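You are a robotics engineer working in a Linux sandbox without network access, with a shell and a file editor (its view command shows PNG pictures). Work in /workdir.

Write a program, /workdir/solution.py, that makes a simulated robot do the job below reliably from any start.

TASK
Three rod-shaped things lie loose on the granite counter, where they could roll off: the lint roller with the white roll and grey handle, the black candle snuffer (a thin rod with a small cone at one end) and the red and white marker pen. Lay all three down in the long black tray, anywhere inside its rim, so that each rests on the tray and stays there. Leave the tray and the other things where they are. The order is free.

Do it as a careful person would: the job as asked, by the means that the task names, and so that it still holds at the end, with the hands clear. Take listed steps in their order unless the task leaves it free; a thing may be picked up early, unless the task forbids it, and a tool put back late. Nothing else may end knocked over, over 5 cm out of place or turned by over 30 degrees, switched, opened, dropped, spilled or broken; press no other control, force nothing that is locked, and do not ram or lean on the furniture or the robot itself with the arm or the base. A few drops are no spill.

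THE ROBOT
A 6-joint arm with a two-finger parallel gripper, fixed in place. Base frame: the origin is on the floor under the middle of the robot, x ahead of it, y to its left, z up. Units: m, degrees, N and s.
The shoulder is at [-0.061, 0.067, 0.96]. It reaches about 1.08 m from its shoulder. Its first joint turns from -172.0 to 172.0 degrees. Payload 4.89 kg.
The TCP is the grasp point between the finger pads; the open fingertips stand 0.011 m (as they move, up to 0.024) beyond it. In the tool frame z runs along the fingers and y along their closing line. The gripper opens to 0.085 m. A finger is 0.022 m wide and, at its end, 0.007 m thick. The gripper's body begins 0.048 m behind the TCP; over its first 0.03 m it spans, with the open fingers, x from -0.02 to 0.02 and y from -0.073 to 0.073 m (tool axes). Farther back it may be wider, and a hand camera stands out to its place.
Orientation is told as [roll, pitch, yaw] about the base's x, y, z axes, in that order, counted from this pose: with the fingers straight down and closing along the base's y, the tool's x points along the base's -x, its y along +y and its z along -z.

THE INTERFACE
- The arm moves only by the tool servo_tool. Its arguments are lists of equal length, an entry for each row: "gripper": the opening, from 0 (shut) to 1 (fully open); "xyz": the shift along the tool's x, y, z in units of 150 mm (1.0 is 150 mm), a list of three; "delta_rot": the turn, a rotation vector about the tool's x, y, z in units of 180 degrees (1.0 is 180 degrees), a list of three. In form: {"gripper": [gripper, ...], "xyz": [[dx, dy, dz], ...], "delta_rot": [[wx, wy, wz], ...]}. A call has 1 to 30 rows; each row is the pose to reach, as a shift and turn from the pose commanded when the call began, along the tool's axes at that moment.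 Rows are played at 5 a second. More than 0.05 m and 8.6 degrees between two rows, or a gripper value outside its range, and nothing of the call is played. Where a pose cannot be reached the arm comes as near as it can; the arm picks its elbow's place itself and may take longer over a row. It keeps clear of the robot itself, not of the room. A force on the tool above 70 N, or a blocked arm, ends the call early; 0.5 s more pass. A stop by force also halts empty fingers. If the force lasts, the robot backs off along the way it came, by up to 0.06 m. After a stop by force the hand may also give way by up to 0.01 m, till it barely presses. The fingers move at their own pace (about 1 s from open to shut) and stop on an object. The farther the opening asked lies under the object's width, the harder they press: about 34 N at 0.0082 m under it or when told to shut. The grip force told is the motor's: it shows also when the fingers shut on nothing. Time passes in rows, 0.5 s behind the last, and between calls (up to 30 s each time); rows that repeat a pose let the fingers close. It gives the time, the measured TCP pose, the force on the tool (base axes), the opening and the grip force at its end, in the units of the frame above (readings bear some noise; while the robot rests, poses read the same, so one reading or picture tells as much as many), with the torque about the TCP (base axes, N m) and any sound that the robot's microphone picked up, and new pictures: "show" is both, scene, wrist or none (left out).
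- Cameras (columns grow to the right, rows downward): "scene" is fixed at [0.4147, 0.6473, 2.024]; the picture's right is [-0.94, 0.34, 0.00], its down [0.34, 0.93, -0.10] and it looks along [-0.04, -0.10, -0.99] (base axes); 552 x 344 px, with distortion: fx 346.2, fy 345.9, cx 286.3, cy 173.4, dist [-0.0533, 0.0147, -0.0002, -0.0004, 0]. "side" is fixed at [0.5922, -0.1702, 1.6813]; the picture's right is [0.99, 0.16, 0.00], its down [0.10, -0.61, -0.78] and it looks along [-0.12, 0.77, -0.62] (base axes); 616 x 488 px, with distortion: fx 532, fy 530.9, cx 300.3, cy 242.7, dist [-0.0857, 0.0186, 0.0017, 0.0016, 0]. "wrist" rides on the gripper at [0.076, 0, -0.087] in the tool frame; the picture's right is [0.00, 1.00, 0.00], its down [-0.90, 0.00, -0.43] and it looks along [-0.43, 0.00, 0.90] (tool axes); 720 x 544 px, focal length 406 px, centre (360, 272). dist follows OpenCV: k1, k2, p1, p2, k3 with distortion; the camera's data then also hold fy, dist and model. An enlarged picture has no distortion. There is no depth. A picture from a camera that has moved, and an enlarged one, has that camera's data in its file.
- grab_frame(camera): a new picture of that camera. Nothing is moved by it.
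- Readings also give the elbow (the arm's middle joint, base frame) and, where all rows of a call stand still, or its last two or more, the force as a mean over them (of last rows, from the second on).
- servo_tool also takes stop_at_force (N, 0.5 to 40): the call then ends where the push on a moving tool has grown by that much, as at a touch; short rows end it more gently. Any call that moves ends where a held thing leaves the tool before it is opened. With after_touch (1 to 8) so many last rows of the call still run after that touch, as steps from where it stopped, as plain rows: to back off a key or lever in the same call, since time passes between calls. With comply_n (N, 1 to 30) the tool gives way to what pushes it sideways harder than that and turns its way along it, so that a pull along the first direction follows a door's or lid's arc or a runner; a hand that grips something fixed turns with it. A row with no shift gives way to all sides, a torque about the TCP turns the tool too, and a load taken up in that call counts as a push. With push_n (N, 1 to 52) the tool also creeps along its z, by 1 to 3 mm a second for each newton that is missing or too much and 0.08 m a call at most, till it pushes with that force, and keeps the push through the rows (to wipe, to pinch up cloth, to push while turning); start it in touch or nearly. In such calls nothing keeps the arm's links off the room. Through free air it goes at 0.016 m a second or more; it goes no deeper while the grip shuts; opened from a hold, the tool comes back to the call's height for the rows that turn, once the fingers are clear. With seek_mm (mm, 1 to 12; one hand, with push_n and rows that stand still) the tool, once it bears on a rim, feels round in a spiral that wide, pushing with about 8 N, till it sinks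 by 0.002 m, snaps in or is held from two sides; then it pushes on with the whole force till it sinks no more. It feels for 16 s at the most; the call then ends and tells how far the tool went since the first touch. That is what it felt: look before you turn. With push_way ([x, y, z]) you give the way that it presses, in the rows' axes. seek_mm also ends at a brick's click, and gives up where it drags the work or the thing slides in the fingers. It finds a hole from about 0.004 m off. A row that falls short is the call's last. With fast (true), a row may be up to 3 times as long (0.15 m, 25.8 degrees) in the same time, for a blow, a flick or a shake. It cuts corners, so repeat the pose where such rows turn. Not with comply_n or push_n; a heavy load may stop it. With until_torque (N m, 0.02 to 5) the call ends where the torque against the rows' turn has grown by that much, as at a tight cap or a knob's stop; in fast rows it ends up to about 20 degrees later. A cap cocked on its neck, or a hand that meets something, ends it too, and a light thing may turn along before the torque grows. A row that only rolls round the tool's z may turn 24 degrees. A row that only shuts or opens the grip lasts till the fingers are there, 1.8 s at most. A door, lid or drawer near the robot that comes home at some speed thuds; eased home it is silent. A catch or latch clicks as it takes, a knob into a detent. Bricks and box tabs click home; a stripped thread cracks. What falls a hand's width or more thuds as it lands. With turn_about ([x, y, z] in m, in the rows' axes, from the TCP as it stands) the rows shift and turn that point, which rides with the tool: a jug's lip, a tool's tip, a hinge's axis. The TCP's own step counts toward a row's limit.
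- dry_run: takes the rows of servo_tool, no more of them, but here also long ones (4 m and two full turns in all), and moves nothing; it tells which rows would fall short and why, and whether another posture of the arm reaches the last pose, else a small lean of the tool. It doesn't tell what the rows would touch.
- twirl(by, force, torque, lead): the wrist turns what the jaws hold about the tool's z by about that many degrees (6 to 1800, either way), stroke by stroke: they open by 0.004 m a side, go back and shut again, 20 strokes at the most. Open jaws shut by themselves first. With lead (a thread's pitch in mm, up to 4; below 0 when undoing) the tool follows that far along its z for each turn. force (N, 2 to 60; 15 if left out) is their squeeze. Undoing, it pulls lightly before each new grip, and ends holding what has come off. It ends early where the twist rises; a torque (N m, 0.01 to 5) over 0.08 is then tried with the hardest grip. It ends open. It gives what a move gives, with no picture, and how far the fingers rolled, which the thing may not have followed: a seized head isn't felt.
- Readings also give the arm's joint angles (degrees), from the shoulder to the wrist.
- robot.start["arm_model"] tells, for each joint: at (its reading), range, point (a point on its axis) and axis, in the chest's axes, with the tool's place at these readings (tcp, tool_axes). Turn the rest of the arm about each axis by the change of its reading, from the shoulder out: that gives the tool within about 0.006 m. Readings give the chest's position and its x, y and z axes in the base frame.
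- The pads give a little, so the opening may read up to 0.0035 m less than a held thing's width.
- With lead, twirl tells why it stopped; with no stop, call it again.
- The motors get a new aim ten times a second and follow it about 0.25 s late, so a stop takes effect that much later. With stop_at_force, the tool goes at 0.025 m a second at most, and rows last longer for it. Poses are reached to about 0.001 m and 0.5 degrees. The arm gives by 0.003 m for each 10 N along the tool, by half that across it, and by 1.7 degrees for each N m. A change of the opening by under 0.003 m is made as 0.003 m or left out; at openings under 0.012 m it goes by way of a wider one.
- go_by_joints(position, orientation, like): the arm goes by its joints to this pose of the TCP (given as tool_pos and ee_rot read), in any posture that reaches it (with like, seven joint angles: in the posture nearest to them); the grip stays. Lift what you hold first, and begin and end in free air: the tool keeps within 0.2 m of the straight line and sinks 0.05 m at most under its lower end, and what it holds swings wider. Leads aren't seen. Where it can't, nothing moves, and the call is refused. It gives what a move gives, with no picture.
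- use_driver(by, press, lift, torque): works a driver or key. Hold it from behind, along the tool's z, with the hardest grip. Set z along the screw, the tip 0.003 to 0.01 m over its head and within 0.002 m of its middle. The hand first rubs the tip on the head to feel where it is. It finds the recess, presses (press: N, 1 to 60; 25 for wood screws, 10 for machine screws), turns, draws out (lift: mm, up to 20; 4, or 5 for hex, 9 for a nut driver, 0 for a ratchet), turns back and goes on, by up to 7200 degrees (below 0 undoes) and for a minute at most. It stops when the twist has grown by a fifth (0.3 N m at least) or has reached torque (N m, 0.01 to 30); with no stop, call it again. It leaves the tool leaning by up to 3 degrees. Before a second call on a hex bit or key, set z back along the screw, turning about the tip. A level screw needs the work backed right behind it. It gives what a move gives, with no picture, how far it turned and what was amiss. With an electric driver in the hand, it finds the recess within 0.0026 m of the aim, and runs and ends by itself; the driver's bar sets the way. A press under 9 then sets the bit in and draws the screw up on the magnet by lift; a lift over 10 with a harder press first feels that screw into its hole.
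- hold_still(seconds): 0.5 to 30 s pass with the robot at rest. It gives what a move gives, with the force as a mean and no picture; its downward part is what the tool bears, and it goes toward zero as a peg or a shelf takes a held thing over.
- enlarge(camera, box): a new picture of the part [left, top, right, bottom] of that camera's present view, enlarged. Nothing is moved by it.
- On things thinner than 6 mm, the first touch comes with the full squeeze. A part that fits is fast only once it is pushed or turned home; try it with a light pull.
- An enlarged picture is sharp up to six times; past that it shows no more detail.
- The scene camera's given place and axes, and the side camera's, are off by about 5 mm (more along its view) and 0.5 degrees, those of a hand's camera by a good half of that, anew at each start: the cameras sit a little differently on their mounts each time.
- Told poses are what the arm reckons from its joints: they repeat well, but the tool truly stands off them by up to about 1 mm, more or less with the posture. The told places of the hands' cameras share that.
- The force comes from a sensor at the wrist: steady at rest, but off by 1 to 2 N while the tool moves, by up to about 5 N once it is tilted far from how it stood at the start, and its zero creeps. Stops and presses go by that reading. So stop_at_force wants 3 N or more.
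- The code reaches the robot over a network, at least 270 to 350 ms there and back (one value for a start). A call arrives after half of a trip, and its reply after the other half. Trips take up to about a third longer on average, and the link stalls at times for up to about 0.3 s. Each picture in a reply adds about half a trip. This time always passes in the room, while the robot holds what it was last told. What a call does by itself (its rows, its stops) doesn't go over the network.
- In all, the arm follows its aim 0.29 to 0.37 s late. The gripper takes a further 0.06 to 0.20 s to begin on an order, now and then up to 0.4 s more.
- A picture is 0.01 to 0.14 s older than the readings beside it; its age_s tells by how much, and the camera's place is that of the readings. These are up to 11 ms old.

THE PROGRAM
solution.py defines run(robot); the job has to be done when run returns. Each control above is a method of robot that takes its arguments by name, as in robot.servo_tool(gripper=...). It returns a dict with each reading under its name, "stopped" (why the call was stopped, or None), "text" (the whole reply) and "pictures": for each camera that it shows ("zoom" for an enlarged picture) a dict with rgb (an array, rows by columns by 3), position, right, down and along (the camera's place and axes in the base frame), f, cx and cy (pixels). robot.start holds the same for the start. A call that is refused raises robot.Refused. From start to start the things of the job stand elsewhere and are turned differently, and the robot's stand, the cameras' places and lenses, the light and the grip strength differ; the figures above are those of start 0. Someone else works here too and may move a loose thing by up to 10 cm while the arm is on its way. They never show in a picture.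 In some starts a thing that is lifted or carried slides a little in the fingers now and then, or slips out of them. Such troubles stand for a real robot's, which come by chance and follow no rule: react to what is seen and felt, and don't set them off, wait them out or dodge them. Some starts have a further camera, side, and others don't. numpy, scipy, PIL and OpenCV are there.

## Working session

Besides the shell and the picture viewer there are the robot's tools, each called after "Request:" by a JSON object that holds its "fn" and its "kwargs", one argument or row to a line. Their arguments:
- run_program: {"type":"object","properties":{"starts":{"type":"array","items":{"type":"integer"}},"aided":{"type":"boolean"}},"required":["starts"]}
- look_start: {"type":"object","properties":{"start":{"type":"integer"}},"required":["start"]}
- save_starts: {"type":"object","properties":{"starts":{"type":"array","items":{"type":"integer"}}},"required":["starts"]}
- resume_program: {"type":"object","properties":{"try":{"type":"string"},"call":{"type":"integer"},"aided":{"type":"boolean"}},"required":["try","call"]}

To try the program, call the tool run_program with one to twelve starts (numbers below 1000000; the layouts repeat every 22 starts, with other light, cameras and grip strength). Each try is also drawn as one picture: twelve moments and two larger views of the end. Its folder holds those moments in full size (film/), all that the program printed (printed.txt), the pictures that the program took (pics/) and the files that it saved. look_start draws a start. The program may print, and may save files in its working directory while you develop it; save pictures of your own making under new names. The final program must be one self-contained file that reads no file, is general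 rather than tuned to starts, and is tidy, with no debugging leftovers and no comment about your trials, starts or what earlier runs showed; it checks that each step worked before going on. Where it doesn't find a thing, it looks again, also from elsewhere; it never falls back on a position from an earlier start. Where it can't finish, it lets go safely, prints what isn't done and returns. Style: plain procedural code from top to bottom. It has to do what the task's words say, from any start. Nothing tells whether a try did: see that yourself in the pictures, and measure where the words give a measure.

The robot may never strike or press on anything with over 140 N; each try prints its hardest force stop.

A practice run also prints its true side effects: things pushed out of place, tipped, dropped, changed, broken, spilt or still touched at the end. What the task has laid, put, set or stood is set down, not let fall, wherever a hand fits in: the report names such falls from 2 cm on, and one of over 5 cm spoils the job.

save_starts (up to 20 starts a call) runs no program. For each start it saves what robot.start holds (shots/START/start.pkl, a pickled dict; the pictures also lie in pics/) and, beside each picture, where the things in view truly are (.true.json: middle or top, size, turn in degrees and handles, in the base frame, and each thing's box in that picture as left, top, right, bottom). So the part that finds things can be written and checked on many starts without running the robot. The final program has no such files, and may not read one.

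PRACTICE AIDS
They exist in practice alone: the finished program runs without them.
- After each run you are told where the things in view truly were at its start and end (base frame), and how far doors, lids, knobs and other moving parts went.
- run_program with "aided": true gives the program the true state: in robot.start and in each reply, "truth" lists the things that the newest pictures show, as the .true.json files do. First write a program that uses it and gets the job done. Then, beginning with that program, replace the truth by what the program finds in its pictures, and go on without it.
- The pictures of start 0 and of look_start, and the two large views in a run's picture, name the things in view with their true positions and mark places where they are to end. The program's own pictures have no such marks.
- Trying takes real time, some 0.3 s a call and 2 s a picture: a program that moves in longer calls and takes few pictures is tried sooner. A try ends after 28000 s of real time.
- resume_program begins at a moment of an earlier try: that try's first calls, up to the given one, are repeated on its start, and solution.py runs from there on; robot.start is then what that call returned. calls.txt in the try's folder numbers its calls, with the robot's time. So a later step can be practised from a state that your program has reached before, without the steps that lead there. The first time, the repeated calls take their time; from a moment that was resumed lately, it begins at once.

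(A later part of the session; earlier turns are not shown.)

View /workdir/v/scene0.png

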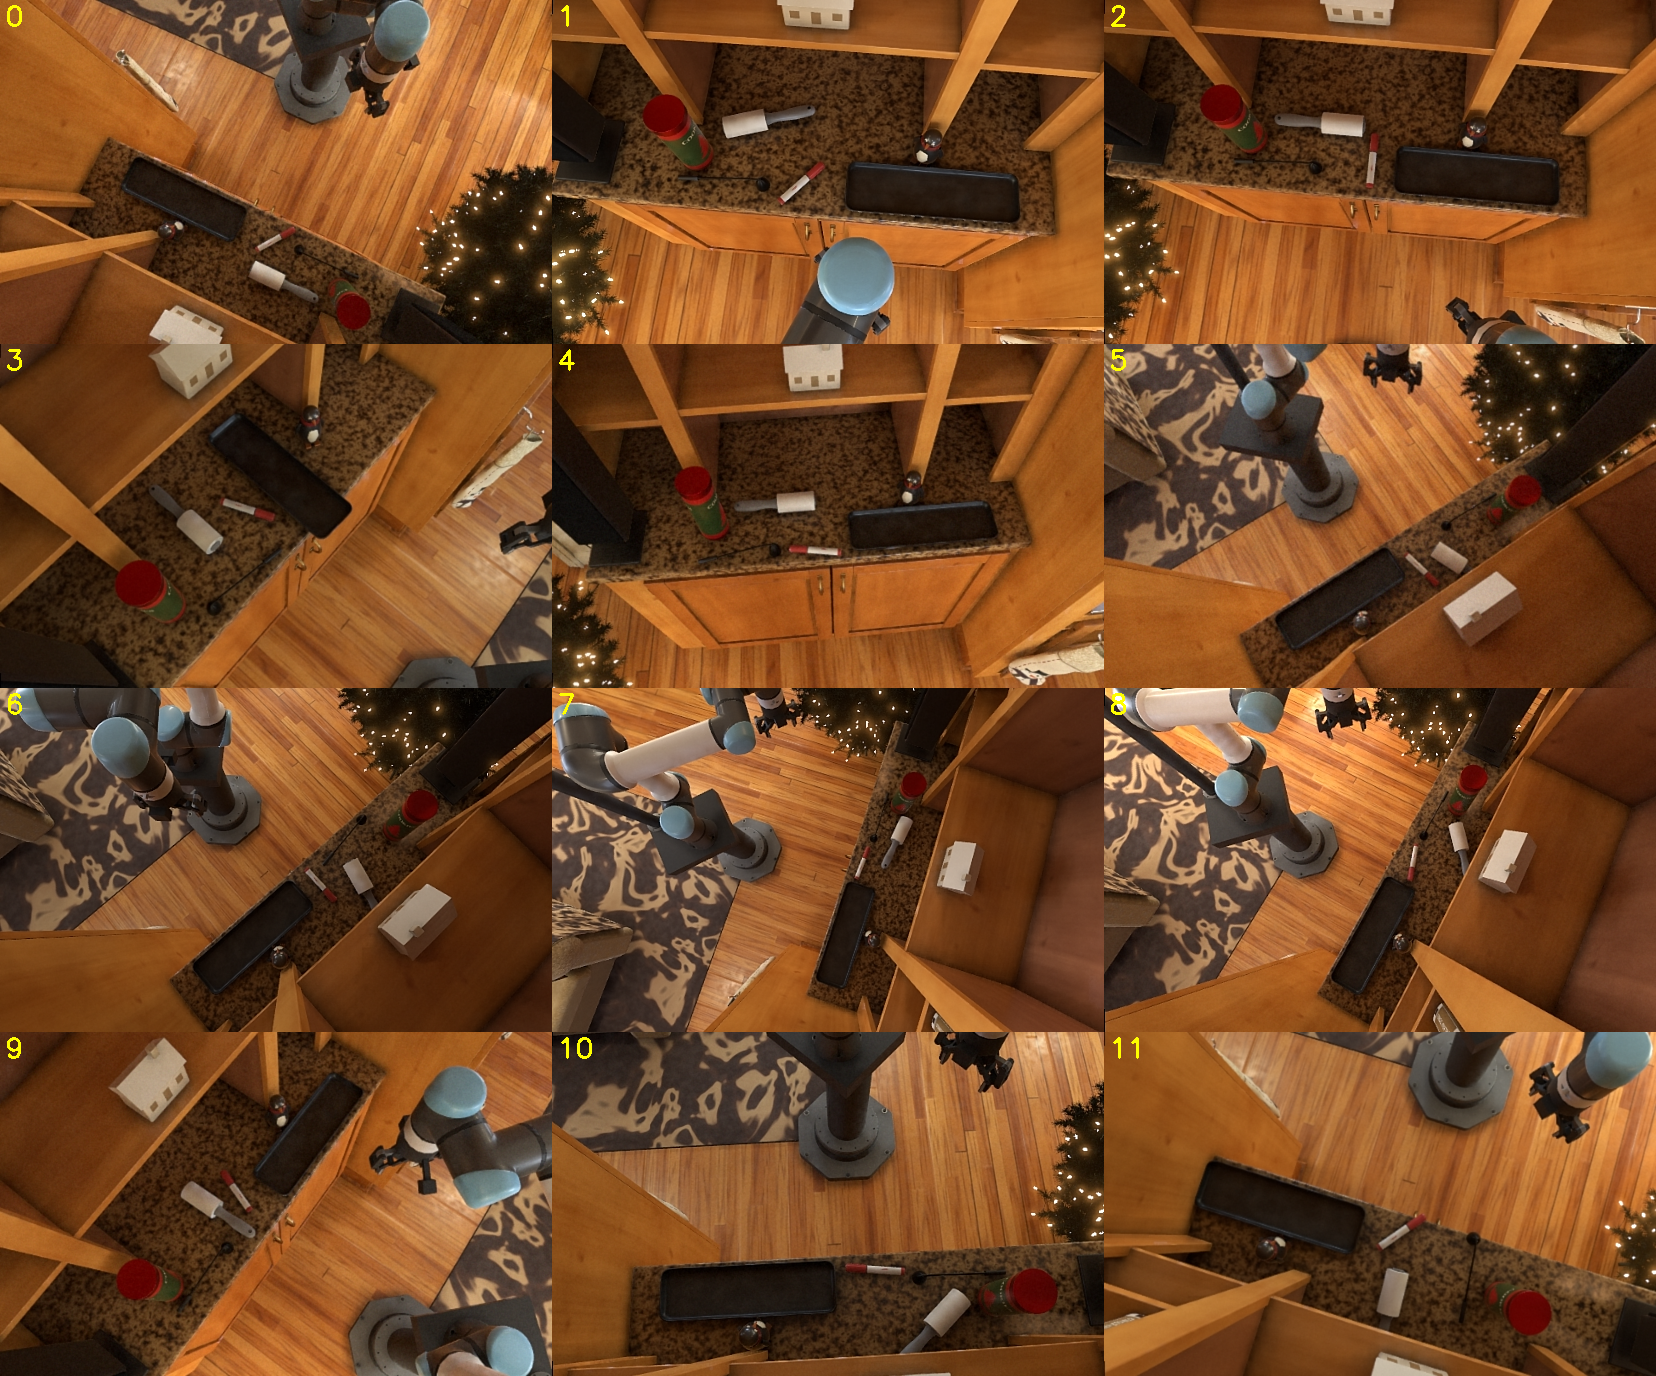

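View /workdir/v/scene1.png

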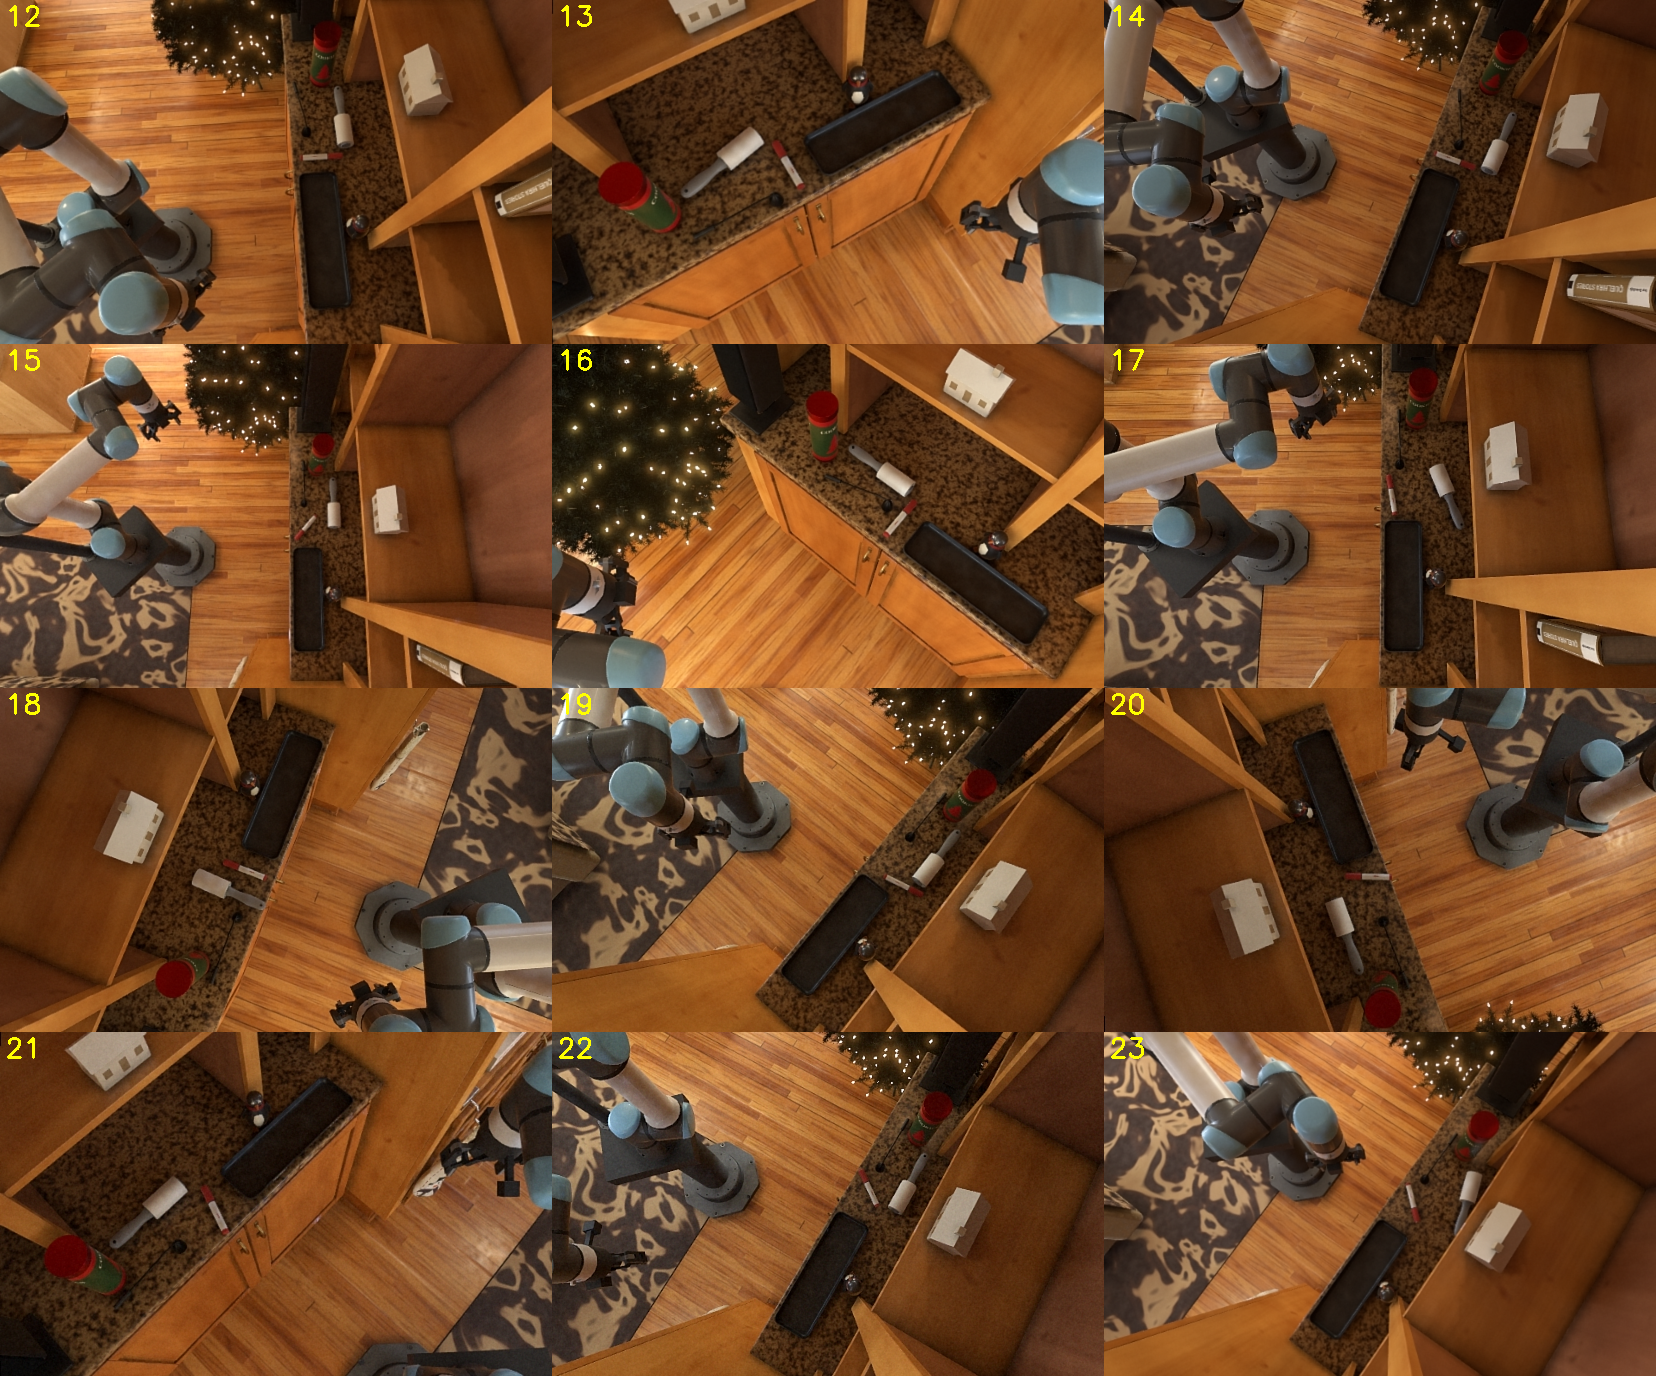

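View /workdir/v/side0.png

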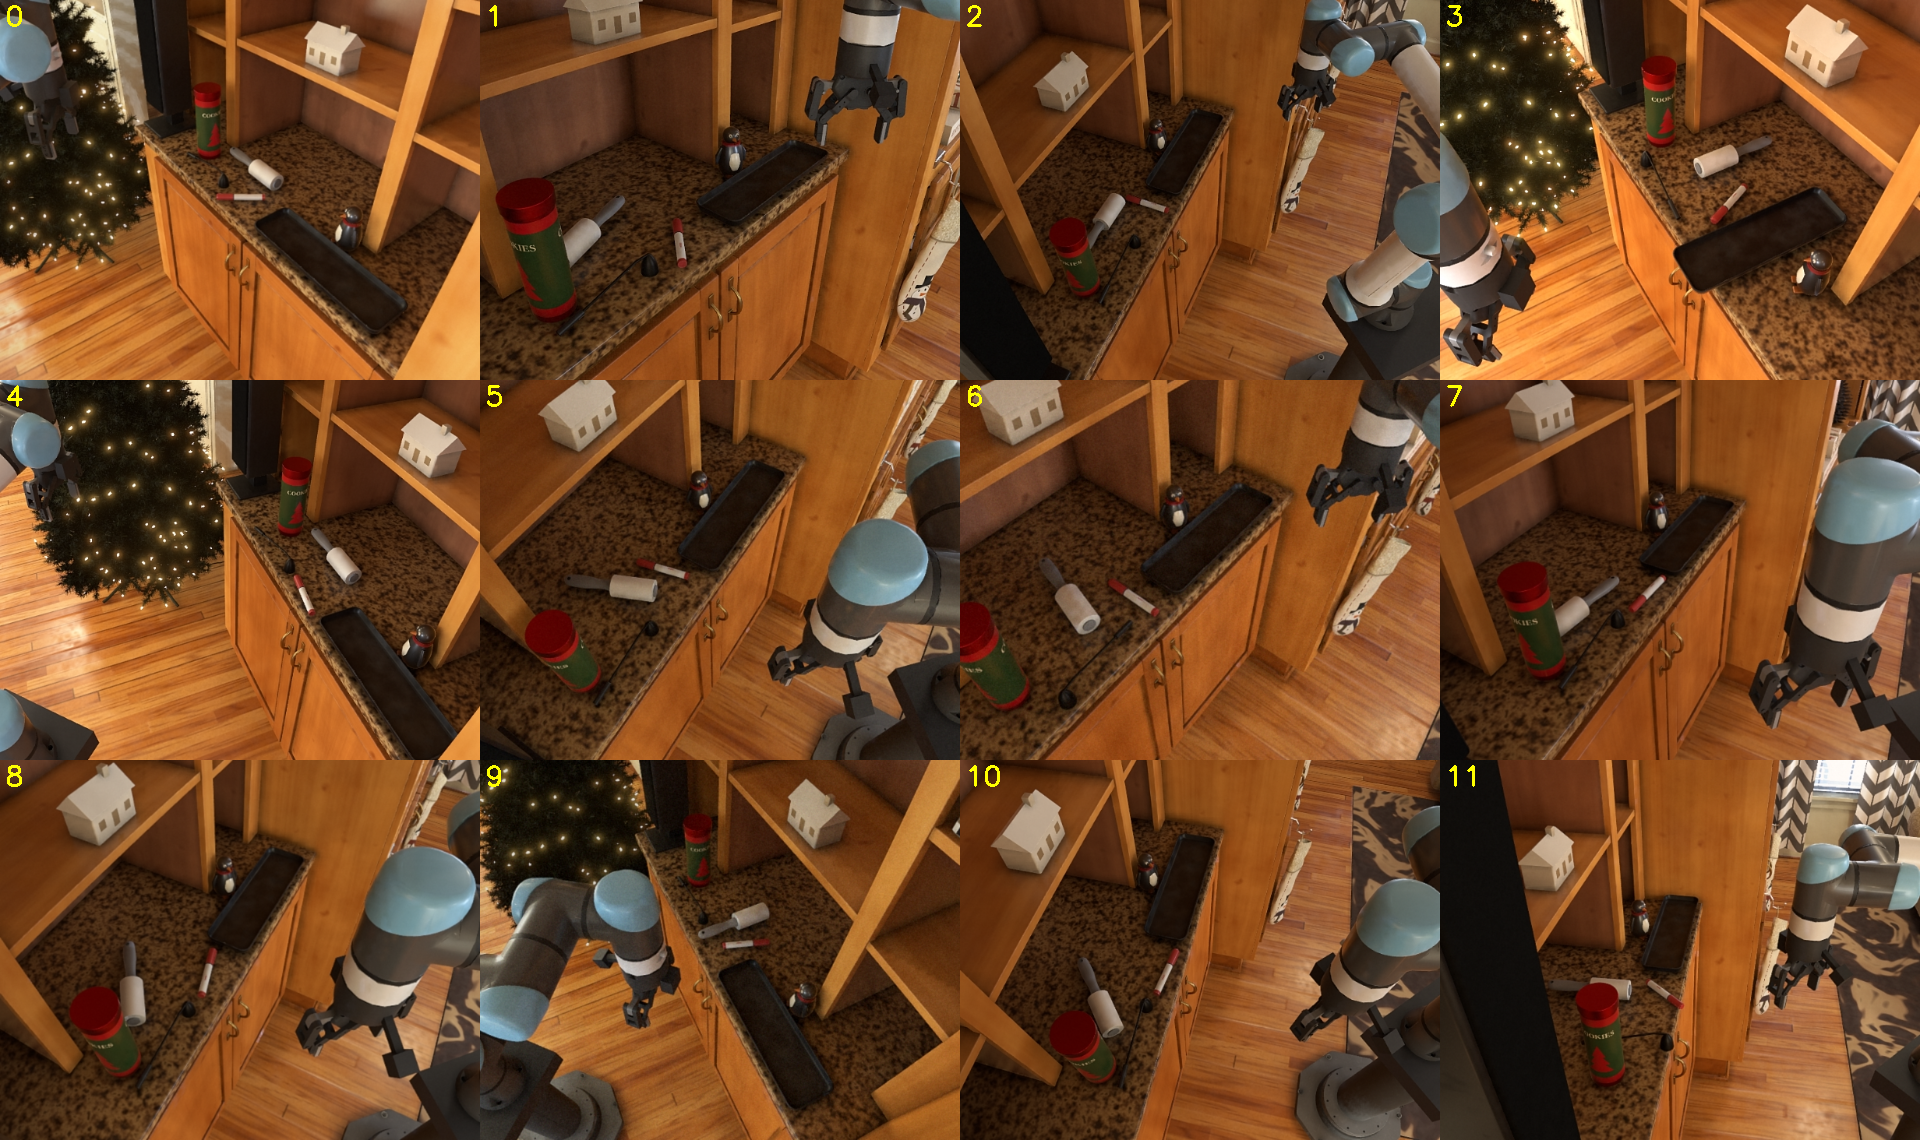

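```bash
cd /workdir; cat > dev.py <<'E'
import pickle,json,os,cv2
import numpy as np
S=np.sqrt(.5)
def load(s):
    d=pickle.load(open(f'shots/{s}/start.pkl','rb'))
    th={}
    for c in d['pictures']:
        for t in json.load(open(f'shots/{s}/pics/000_{c}.true.json'))['things']:
            th[t['name']]=t
    return d,th
def proj(p,P):
    q=P-np.asarray(p['position'])
    z=q@np.asarray(p['along']); x=q@np.asarray(p['right'])/z; y=q@np.asarray(p['down'])/z
    if 'dist' in p and p['dist'] is not None:
        k1,k2,p1,p2,k3=p['dist']; r=x*x+y*y; g=1+k1*r+k2*r*r+k3*r**3
        x,y=x*g+2*p1*x*y+p2*(r+2*x*x), y*g+p1*(r+2*y*y)+2*p2*x*y
    return np.stack([p['cx']+p['f']*x,p['cy']+p.get('fy',p['f'])*y],-1)
def ad(x,y): return (x-y)*S,(x+y)*S
def xy(a,d): return (a+d)*S,(d-a)*S
def ortho(p,a0,a1,d0,d1,z,res):
    A,D=np.meshgrid(np.arange(a0,a1,res),np.arange(d1,d0,-res))
    X,Y=xy(A,D); uv=proj(p,np.stack([X,Y,np.full_like(X,z)],-1)).astype(np.float32)
    return cv2.remap(p['rgb'],uv[...,0],uv[...,1],cv2.INTER_CUBIC)
def ref(s):
    d,th=load(s%22)
    if s%22==3: return REF3
    return ad(*th['black tray']['top'][:2])
REF3=(0.2,0.8)
E
python3 -c "
from dev import *
for s in range(22):
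    d,th=load(s); r=ref(s)
    o=f'{s:2d} ref {r[0]:.3f} {r[1]:.3f} '
    for n in ('black tray','candle snuffer','lint roller','marker pen'):
        t=th[n]; a,dd=ad(*t.get('centre',t.get('top'))[:2]); o+=f'| {n[:5]} {a-r[0]:+.3f} {dd-r[1]:+.3f} {(t[\"yaw\"]+45+180)%360-180:+5.0f} '
    print(o)
rows=[]
for s in (1,13,9,21):
    d,th=load(s); r=ref(s)
    row=[]
    for z in (0.934,1.302):
        im=ortho(d['pictures']['scene'],r[0]-.9,r[0]+.45,r[1]-.15,r[1]+.5,z,0.0015)[...,::-1].copy()
        for a in np.arange(-.9,.45,.1):
            x=int((a+.9)/.0015); cv2.line(im,(x,0),(x,2000),(255,255,0),1); cv2.putText(im,f'{a:.1f}',(x,12),0,.4,(255,255,255))
        for dd in np.arange(-.1,.5,.1):
            y=int((.5-dd)/.0015); cv2.line(im,(0,y),(2000,y),(255,255,0),1); cv2.putText(im,f'{dd:.1f}',(0,y),0,.4,(255,255,255))
        row.append(im)
    rows.append(np.hstack(row))
cv2.imwrite('v/o.png',np.vstack(rows[:3]))
"
```

```text
 0 ref 0.140 0.850 | black +0.000 +0.000    +0 | candl -0.486 -0.010    +0 | lint  -0.394 +0.100    +0 | marke -0.314 -0.008  -126 
 1 ref 0.271 0.750 | black +0.000 +0.000    +0 | candl -0.486 -0.011    +0 | lint  -0.397 +0.151  -162 | marke -0.303 +0.000   +48 
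 2 ref 0.285 0.750 | black +0.000 +0.000    +0 | candl -0.486 -0.010    +0 | lint  -0.394 +0.100    +0 | marke -0.255 +0.019   +90 
 3 ref 0.200 0.800 | black -0.173 +0.082   -93 | candl -0.421 -0.038  +174 | lint  -0.408 +0.173   -91 | marke -0.292 +0.075   -68 
 4 ref 0.216 0.850 | black +0.000 +0.000    +0 | candl -0.491 -0.040    +4 | lint  -0.395 +0.100    +0 | marke -0.293 -0.043  +170 
 5 ref 0.145 0.750 | black +0.000 +0.000    +0 | candl -0.486 -0.010    +0 | lint  -0.360 +0.132   -67 | marke -0.247 +0.061  +103 
 6 ref 0.281 0.750 | black +0.000 +0.000    +0 | candl -0.411 -0.035  -172 | lint  -0.344 +0.134  -104 | marke -0.255 +0.020   +90 
 7 ref 0.244 0.800 | black +0.000 +0.000    +0 | candl -0.486 -0.010    +0 | lint  -0.397 +0.076  +172 | marke -0.284 -0.022  +177 
 8 ref 0.246 0.750 | black +0.000 +0.000    +0 | candl -0.486 -0.010    +0 | lint  -0.396 +0.143  -141 | marke -0.286 +0.001   +18 
 9 ref 0.255 0.750 | black +0.000 +0.000    +0 | candl -0.486 -0.010    +0 | lint  -0.331 +0.059   +91 | marke -0.256 +0.065   +71 
10 ref 0.286 0.800 | black +0.000 +0.000    +0 | candl -0.486 -0.010    +0 | lint  -0.400 +0.112  -138 | marke -0.292 -0.035    -7 
11 ref 0.363 0.800 | black +0.000 +0.000    +0 | candl -0.472 +0.027   -82 | lint  -0.316 +0.169   -87 | marke -0.292 -0.028  -128 
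12 ref 0.144 0.750 | black +0.000 +0.000    +0 | candl -0.440 -0.033    +8 | lint  -0.394 +0.100    +0 | marke -0.255 +0.020   +90 
13 ref 0.175 0.800 | black +0.000 +0.000    +0 | candl -0.412 -0.035    -4 | lint  -0.392 +0.093   +14 | marke -0.255 +0.020   +90 
14 ref 0.251 0.800 | black +0.000 +0.000    +0 | candl -0.400 -0.010   +18 | lint  -0.364 +0.139    -5 | marke -0.255 +0.021   +90 
15 ref 0.252 0.850 | black +0.000 +0.000    +0 | candl -0.486 -0.010    +0 | lint  -0.394 +0.115    -1 | marke -0.288 -0.005   -40 
16 ref 0.212 0.850 | black +0.000 +0.000    +0 | candl -0.398 +0.009   +11 | lint  -0.394 +0.100    +0 | marke -0.255 +0.021   +90 
17 ref 0.209 0.750 | black +0.000 +0.000    +0 | candl -0.486 -0.011    +0 | lint  -0.275 +0.148  -160 | marke -0.287 -0.035  -171 
18 ref 0.186 0.750 | black +0.000 +0.000    +0 | candl -0.486 -0.010    +0 | lint  -0.331 +0.035   +88 | marke -0.255 +0.020   +90 
19 ref 0.210 0.851 | black +0.000 +0.000    +0 | candl -0.486 -0.011    +0 | lint  -0.394 +0.100    +0 | marke -0.249 +0.069  +103 
20 ref 0.222 0.800 | black +0.000 +0.000    +0 | candl -0.486 -0.011    +0 | lint  -0.394 +0.100    +0 | marke -0.256 -0.017   +68 
21 ref 0.199 0.800 | black +0.000 +0.000    +0 | candl -0.486 -0.011    +0 | lint  -0.394 +0.100    +0 | marke -0.270 -0.006   +71 
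```

View /workdir/v/o.png

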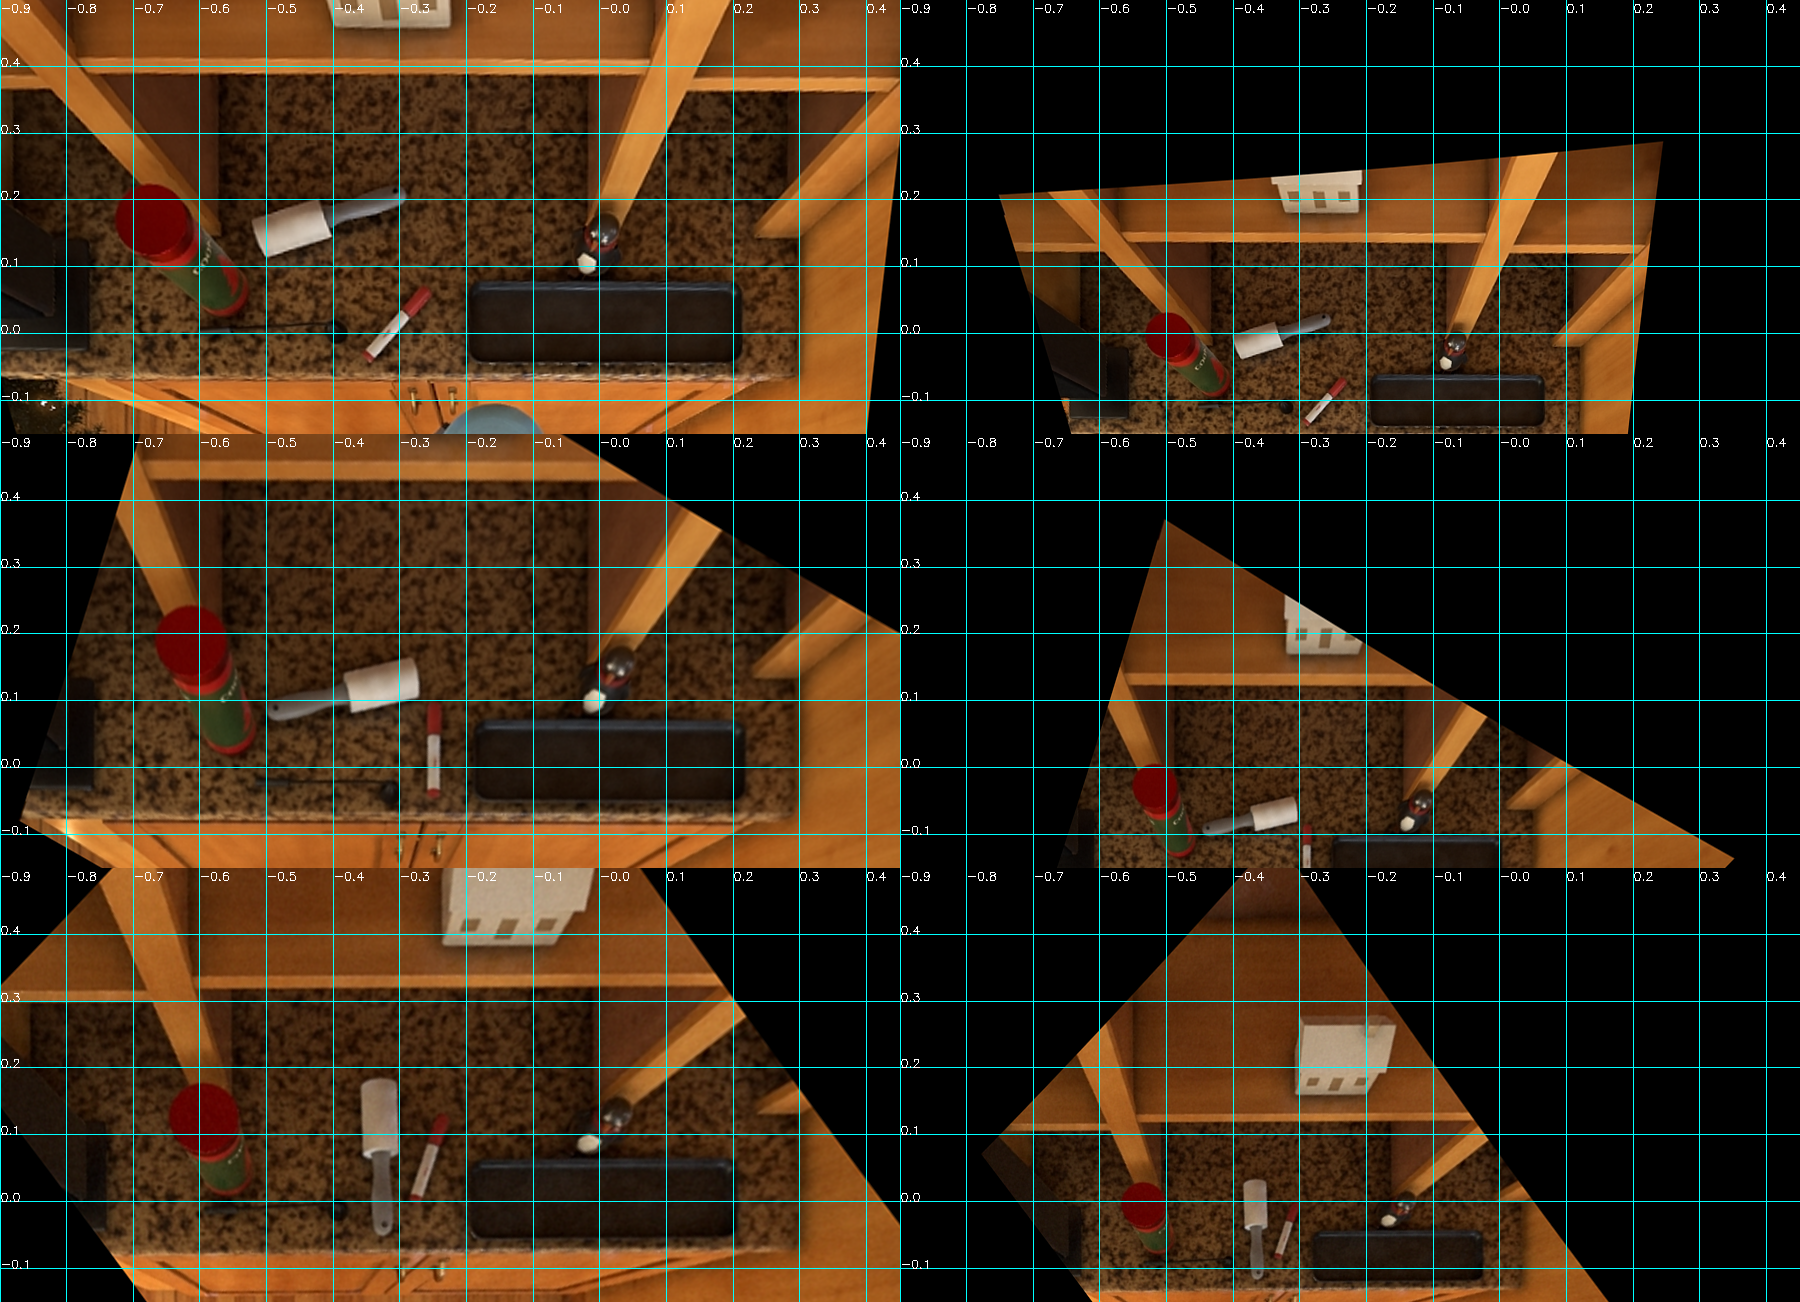

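```bash
cd /workdir; cat > solution.py <<'E'
import pickle
import numpy as np
from scipy.spatial.transform import Rotation as Rot
S=np.sqrt(.5)
R0=np.diag([-1.,1,-1])
def pose(r): return np.array(r['tool_pos']), Rot.from_euler('xyz',r['ee_rot'],degrees=True).as_matrix()@R0
def ori(yaw,tilt=0): return Rot.from_euler('z',yaw,degrees=True).as_matrix()@Rot.from_euler('y',tilt,degrees=True).as_matrix()@R0
def move(robot,r,p,R,g=1.0,**k):
    p0,Ra=pose(r)
    dp=Ra.T@(np.array(p)-p0); w=Rot.from_matrix(Ra.T@R).as_rotvec(degrees=True)
    n=int(max(np.linalg.norm(dp)/.04,np.linalg.norm(w)/8))+1
    t=np.arange(1,n+1)/n
    return robot.servo_tool(gripper=[g]*n,xyz=(t[:,None]*dp/.15).tolist(),delta_rot=(t[:,None]*w/180).tolist(),**k)
def run(robot):
    r=robot.start
    T={t['name']:t for t in r['truth']} if isinstance(r['truth'],list) else r['truth']
    print(r['truth'])
    c=np.array(T['black tray']['top'])
    P=lambda a,d,z: [c[0]+(a+d)*S,c[1]+(d-a)*S,z]
    out=[]
    for a,d,z,yaw in ((-.35,0,1.25,45),(-.05,-.03,1.25,45),(-.35,-.0,1.12,45),(-.38,-.0,1.12,-45)):
        r=move(robot,r,P(a,d,z),ori(yaw),show='wrist')
        print(r['text']); print({k:v for k,v in r.items() if k not in('text','pictures')})
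        out.append(r)
    r=robot.grab_frame(camera='side'); out.append(r); print(r['text'])
    from dev_proj import proj
    pickle.dump(out,open('views.pkl','wb'))
E
python3 - <<'E'
s=open('/workdir/solution.py').read()
s=s.replace("    from dev_proj import proj\n","""    z=robot.enlarge(camera='side',box=[150,0,450,300]); out.append(z); print(z['text']); print({k:v for k,v in z['pictures']['zoom'].items() if k!='rgb'},z['pictures']['zoom']['rgb'].shape)
    z=robot.enlarge(camera='wrist',box=[200,100,500,400]); out.append(z); print(z['text'])
    z=robot.enlarge(camera='scene',box=[100,100,300,220]); out.append(z); print(z['text'],z['pictures']['zoom']['rgb'].shape)
    print(robot.dry_run(gripper=[1],xyz=[[3,0,0]],delta_rot=[[0,0,0]]))
""")
open('/workdir/solution.py','w').write(s)
E
```

```text
(no output)
```

Request:
{"fn": "run_program", "kwargs": {
  "starts": [1],
  "aided": true
}}

```text
start 1: the program ran to its end; ended at 15 s after 9 calls; force stops 0; side effects: none; picture: runs/003_start1/film.png
truly, at the start (base frame, m): candle snuffer middle [0.371, 0.675, 0.956], turned -45.0 degrees; black tray top [0.722, 0.339, 0.938], turned -45.0 degrees; lint roller middle [0.548, 0.726, 0.96], turned 153.0 degrees; marker pen middle [0.508, 0.553, 0.943], turned 3.0 degrees; long black tray middle [0.722, 0.339, 0.945], turned -45.0 degrees; pottery penguin middle [0.778, 0.421, 0.994], turned -75.0 degrees
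truly, at the end (base frame, m): candle snuffer middle [0.371, 0.675, 0.956], turned -45.0 degrees; black tray top [0.722, 0.339, 0.938], turned -45.0 degrees; lint roller middle [0.548, 0.726, 0.96], turned 153.0 degrees; marker pen middle [0.508, 0.553, 0.943], turned 3.0 degrees; cookie tin lid middle [0.361, 0.77, 1.155], turned -45.0 degrees; tall cookie tin middle [0.361, 0.77, 1.048], turned -45.0 degrees; ceramic cottage middle [0.674, 0.67, 1.354], turned -45.0 degrees; pottery penguin middle [0.778, 0.421, 0.994], turned -75.0 degrees; long black tray middle [0.722, 0.339, 0.945], turned -45.0 degrees
eramic cottage', 'centre': [0.674, 0.67, 1.354], 'size': [0.12, 0.08, 0.105], 'yaw': -45.0, 'tilt': 0, 'foot_top_z': [1.302, 1.407]}, {'name': 'pottery penguin', 'centre': [0.778, 0.421, 0.994], 'size': [0.082, 0.067, 0.121], 'yaw': -75.0, 'tilt': 0, 'foot_top_z': [0.934, 1.055]}, {'name': 'long black tray', 'centre': [0.722, 0.339, 0.945], 'size': [0.4, 0.12, 0.022], 'yaw': -45.0, 'tilt': 0, 'foot_top_z': [0.934, 0.956]}]}
taken
1.59 times; it has an f, cx and cy of its own
{'position': array([-0.2117,  0.5475,  1.5289]), 'right': array([-0.0847, -0.9964,  0.    ]), 'down': array([-0.5434,  0.0462, -0.8382]), 'along': array([ 0.8352, -0.071 , -0.5453]), 'f': 960.4, 'cx': 309.0, 'cy': 395.7, 'age_s': 0.047} (488, 616, 3)
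1.81 times; it has an f, cx and cy of its own
2.74 times; it has an f, cx and cy of its own (347, 552, 3)
{'stopped': None, 'text': 'would fall short: row 1 (row 1: joint 3 at its end (1 is at the shoulder); short by 0.177 m and 0.0 degrees; no clear posture reaches the last pose from here)', 'would fall short': 'row 1 (row 1: joint 3 at its end (1 is at the shoulder); short by 0.177 m and 0.0 degrees; no clear posture reaches the last pose from here)', 'truth': [{'name': 'candle snuffer', 'centre': [0.371, 0.675, 0.956], 'size': [0.218, 0.034, 0.045], 'yaw': -45.0, 'tilt': 0, 'foot_top_z': [0.933, 0.98]}, {'name': 'black tray', 'top': [0.722, 0.339, 0.938], 'size': [0.386, 0.106], 'yaw': -45.0}, {'name': 'lint roller', 'centre': [0.548, 0.726, 0.96], 'size': [0.217, 0.051, 0.051], 'yaw': 153.0, 'tilt': 0, 'foot_top_z': [0.934, 0.985], 'handles': [[0.598, 0.7, 0.96]]}, {'name': 'marker pen', 'centre': [0.508, 0.553, 0.943], 'size': [0.135, 0.02, 0.018], 'yaw': 3.0, 'tilt': 0, 'foot_top_z': [0.934, 0.952]}, {'name': 'cookie tin lid', 'centre': [0.361, 0.77, 1.155], 'size': [0.084, 0.082, 0.02], 'yaw': -45.0, 'tilt': 0, 'foot_top_z': [1.145, 1.165]}, {'name': 'tall cookie tin', 'centre': [0.361, 0.77, 1.048], 'size': [0.076, 0.076, 0.228], 'yaw': -45.0, 'tilt': 0, 'foot_top_z': [0.934, 1.162]}, {'name': 'ceramic cottage', 'centre': [0.674, 0.67, 1.354], 'size': [0.12, 0.08, 0.105], 'yaw': -45.0, 'tilt': 0, 'foot_top_z': [1.302, 1.407]}, {'name': 'pottery penguin', 'centre': [0.778, 0.421, 0.994], 'size': [0.082, 0.067, 0.121], 'yaw': -75.0, 'tilt': 0, 'foot_top_z': [0.934, 1.055]}, {'name': 'long black tray', 'centre': [0.722, 0.339, 0.945], 'size': [0.4, 0.12, 0.022], 'yaw': -45.0, 'tilt': 0, 'foot_top_z': [0.934, 0.956]}], 'pictures': {}}
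```

```bash
cd /workdir; ls -R runs/003_start1; cut -c1-300 runs/003_start1/printed.txt | head -70; cat runs/003_start1/calls.txt | cut -c1-200; cd runs/003_start1/pics; python3 -c "
import cv2,glob,numpy as np
f=sorted(glob.glob('*wrist.png')); print(f)
ims=[cv2.imread(x) for x in f][-4:]
cv2.imwrite('/workdir/v/a.png',np.vstack([np.hstack(ims[:2]),np.hstack(ims[2:])]))
"
```

```text
runs/003_start1:
calls.txt
film
film.png
pics
printed.txt
solution.py
views.pkl

runs/003_start1/film:
00_0s.png
01_0s.png
02_5s.png
03_5s.png
04_5s.png
05_5s.png
06_12s.png
07_12s.png
08_12s.png
09_12s.png
10_15s.png
11_15s.png

runs/003_start1/pics:
000_scene.json
000_scene.png
000_side.json
000_side.png
000_wrist.json
000_wrist.png
001_wrist.json
001_wrist.png
002_wrist.json
002_wrist.png
004_wrist.json
004_wrist.png
005_wrist.json
005_wrist.png
007_side.json
007_side.png
008_zoom.json
008_zoom.png
009_zoom.json
009_zoom.png
010_zoom.json
010_zoom.png
[{'name': 'candle snuffer', 'centre': [0.371, 0.675, 0.956], 'size': [0.218, 0.034, 0.045], 'yaw': -45.0, 'tilt': 0, 'foot_top_z': [0.933, 0.98]}, {'name': 'black tray', 'top': [0.722, 0.339, 0.938], 'size': [0.386, 0.106], 'yaw': -45.0}, {'name': 'lint roller', 'centre': [0.548, 0.726, 0.96], 'size
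time_s: 2.6
tool_pos: [0.4741, 0.5865, 1.2501]
ee_rot: [0.1, 0.0, 44.9]
contact_force: [0.1, -0.3, 0.4]
moment: [0.04, 0.0, -0.01]
finger_gap: 0.085
gripper_force: 0.0
joint angles: [44.0, 39.7, 0.0, 18.8, 58.5, 89.9, -0.9]
elbow: [0.2501, 0.1927, 1.287]
joints allow a turn about the tool's z of: [170.0, -170.0]
chest position: [0.0, 0.0, 0.9599]
chest axes: [[1.0, 0.0001, 0.0], [-0.0001, 1.0, 0.0001], [0.0, -0.0001, 1.0]]
{'stopped': None, 'time_s': 2.6, 'tool_pos': [0.4741, 0.5865, 1.2501], 'ee_rot': [0.1, 0.0, 44.9], 'contact_force': [0.1, -0.3, 0.4], 'moment': [0.04, 0.0, -0.01], 'finger_gap': 0.085, 'gripper_force': 0.0, 'joint angles': [44.0, 39.7, 0.0, 18.8, 58.5, 89.9, -0.9], 'elbow': [0.2501, 0.1927, 1.287], 
time_s: 5.4
tool_pos: [0.6666, 0.3537, 1.2509]
ee_rot: [0.0, -0.1, 45.3]
contact_force: [0.2, 0.1, -0.1]
moment: [-0.04, 0.03, 0.01]
finger_gap: 0.085
gripper_force: 0.1
joint angles: [19.2, 34.8, 0.0, 27.2, 62.1, 90.0, -26.1]
elbow: [0.287, 0.0871, 1.309]
joints allow a turn about the tool's z of: [200.0, -150.0]
chest position: [0.0001, 0.0, 0.9599]
chest axes: [[1.0, -0.0001, 0.0], [0.0001, 1.0, 0.0], [0.0, 0.0, 1.0]]
{'stopped': None, 'time_s': 5.4, 'tool_pos': [0.6666, 0.3537, 1.2509], 'ee_rot': [0.0, -0.1, 45.3], 'contact_force': [0.2, 0.1, -0.1], 'moment': [-0.04, 0.03, 0.01], 'finger_gap': 0.085, 'gripper_force': 0.1, 'joint angles': [19.2, 34.8, 0.0, 27.2, 62.1, 90.0, -26.1], 'elbow': [0.287, 0.0871, 1.309]
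time_s: 8.4
tool_pos: [0.4744, 0.5873, 1.1188]
ee_rot: [-0.3, 0.2, 44.8]
contact_force: [0.5, -0.6, 0.4]
moment: [0.1, 0.07, 0.0]
finger_gap: 0.085
gripper_force: 0.1
joint angles: [44.1, 30.7, 0.0, 54.0, 84.5, 90.3, -0.6]
elbow: [0.2109, 0.1561, 1.325]
joints allow a turn about the tool's z of: [170.0, -170.0]
chest position: [0.0, 0.0001, 0.9599]
chest axes: [[1.0, 0.0001, 0.0], [-0.0001, 1.0, -0.0001], [0.0, 0.0001, 1.0]]
{'stopped': None, 'time_s': 8.4, 'tool_pos': [0.4744, 0.5873, 1.1188], 'ee_rot': [-0.3, 0.2, 44.8], 'contact_force': [0.5, -0.6, 0.4], 'moment': [0.1, 0.07, 0.0], 'finger_gap': 0.085, 'gripper_force': 0.1, 'joint angles': [44.1, 30.7, 0.0, 54.0, 84.5, 90.3, -0.6], 'elbow': [0.2109, 0.1561, 1.325], "
time_s: 12.0
tool_pos: [0.4543, 0.6068, 1.1204]
ee_rot: [0.0, 0.0, -45.0]
contact_force: [0.4, -0.2, 0.0]
moment: [0.03, 0.05, 0.01]
finger_gap: 0.085
gripper_force: 0.1
joint angles: [46.3, 31.4, 0.0, 52.8, 84.2, 90.0, 91.3]
elbow: [0.208, 0.1648, 1.3231]
joints allow a turn about the tool's z of: [80.0, -260.0]
chest position: [0.0, 0.0, 0.9599]
chest axes: [[1.0, 0.0, 0.0], [0.0, 1.0, 0.0], [0.0, 0.0, 1.0]]
{'stopped': None, 'time_s': 12.0, 'tool_pos': [0.4543, 0.6068, 1.1204], 'ee_rot': [0.0, 0.0, -45.0], 'contact_force': [0.4, -0.2, 0.0], 'moment': [0.03, 0.05, 0.01], 'finger_gap': 0.085, 'gripper_force': 0.1, 'joint angles': [46.3, 31.4, 0.0, 52.8, 84.2, 90.0, 91.3], 'elbow': [0.208, 0.1648, 1.3231]
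taken
1.59 times; it has an f, cx and cy of its own
{'position': array([-0.2117,  0.5475,  1.5289]), 'right': array([-0.0847, -0.9964,  0.    ]), 'down': array([-0.5434,  0.0462, -0.8382]), 'along': array([ 0.8352, -0.071 , -0.5453]), 'f': 960.4, 'cx': 309.0, 'cy': 395.7, 'age_s': 0.047} (488, 616, 3)
1.81 times; it has an f, cx and cy of its own
2.74 times; it has an f, cx and cy of its own (347, 552, 3)
{'stopped': None, 'text': 'would fall short: row 1 (row 1: joint 3 at its end (1 is at the shoulder); short by 0.177 m and 0.0 degrees; no clear posture reaches the last pose from here)', 'would fall short': 'row 1 (row 1: joint 3 at its end (1 is at the shoulder); short by 0.177 m and 0.0 degrees; 
1 2.6 s servo_tool
2 5.4 s servo_tool
3 8.4 s servo_tool
4 12.0 s servo_tool
5 12.6 s grab_frame
6 13.1 s enlarge
7 13.7 s enlarge
8 14.2 s enlarge
9 14.7 s dry_run
['000_wrist.png', '001_wrist.png', '002_wrist.png', '004_wrist.png', '005_wrist.png']
```

View /workdir/v/a.png

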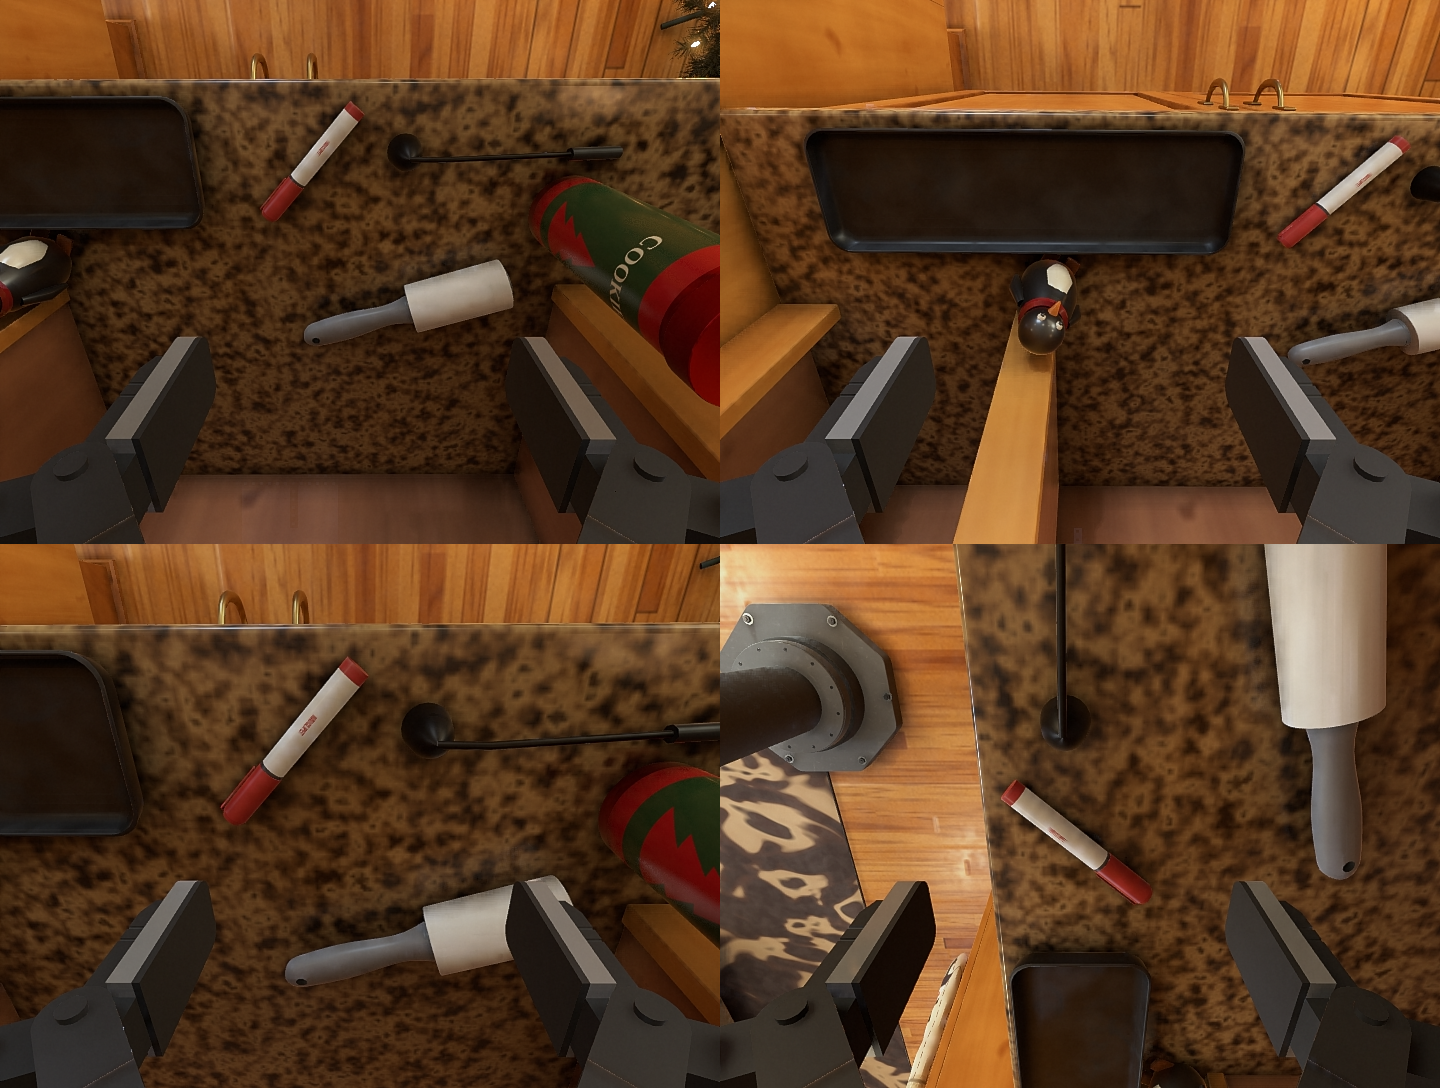

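```bash
cd /workdir/runs/003_start1/pics; python3 -c "
import cv2,glob,numpy as np
ims=[cv2.imread(x) for x in ['007_side.png','008_zoom.png','009_zoom.png','010_zoom.png']]
ims=[cv2.resize(i,(720,544)) for i in ims]
cv2.imwrite('/workdir/v/a.png',np.vstack([np.hstack(ims[:2]),np.hstack(ims[2:])]))
"
```

```text
(no output)
```

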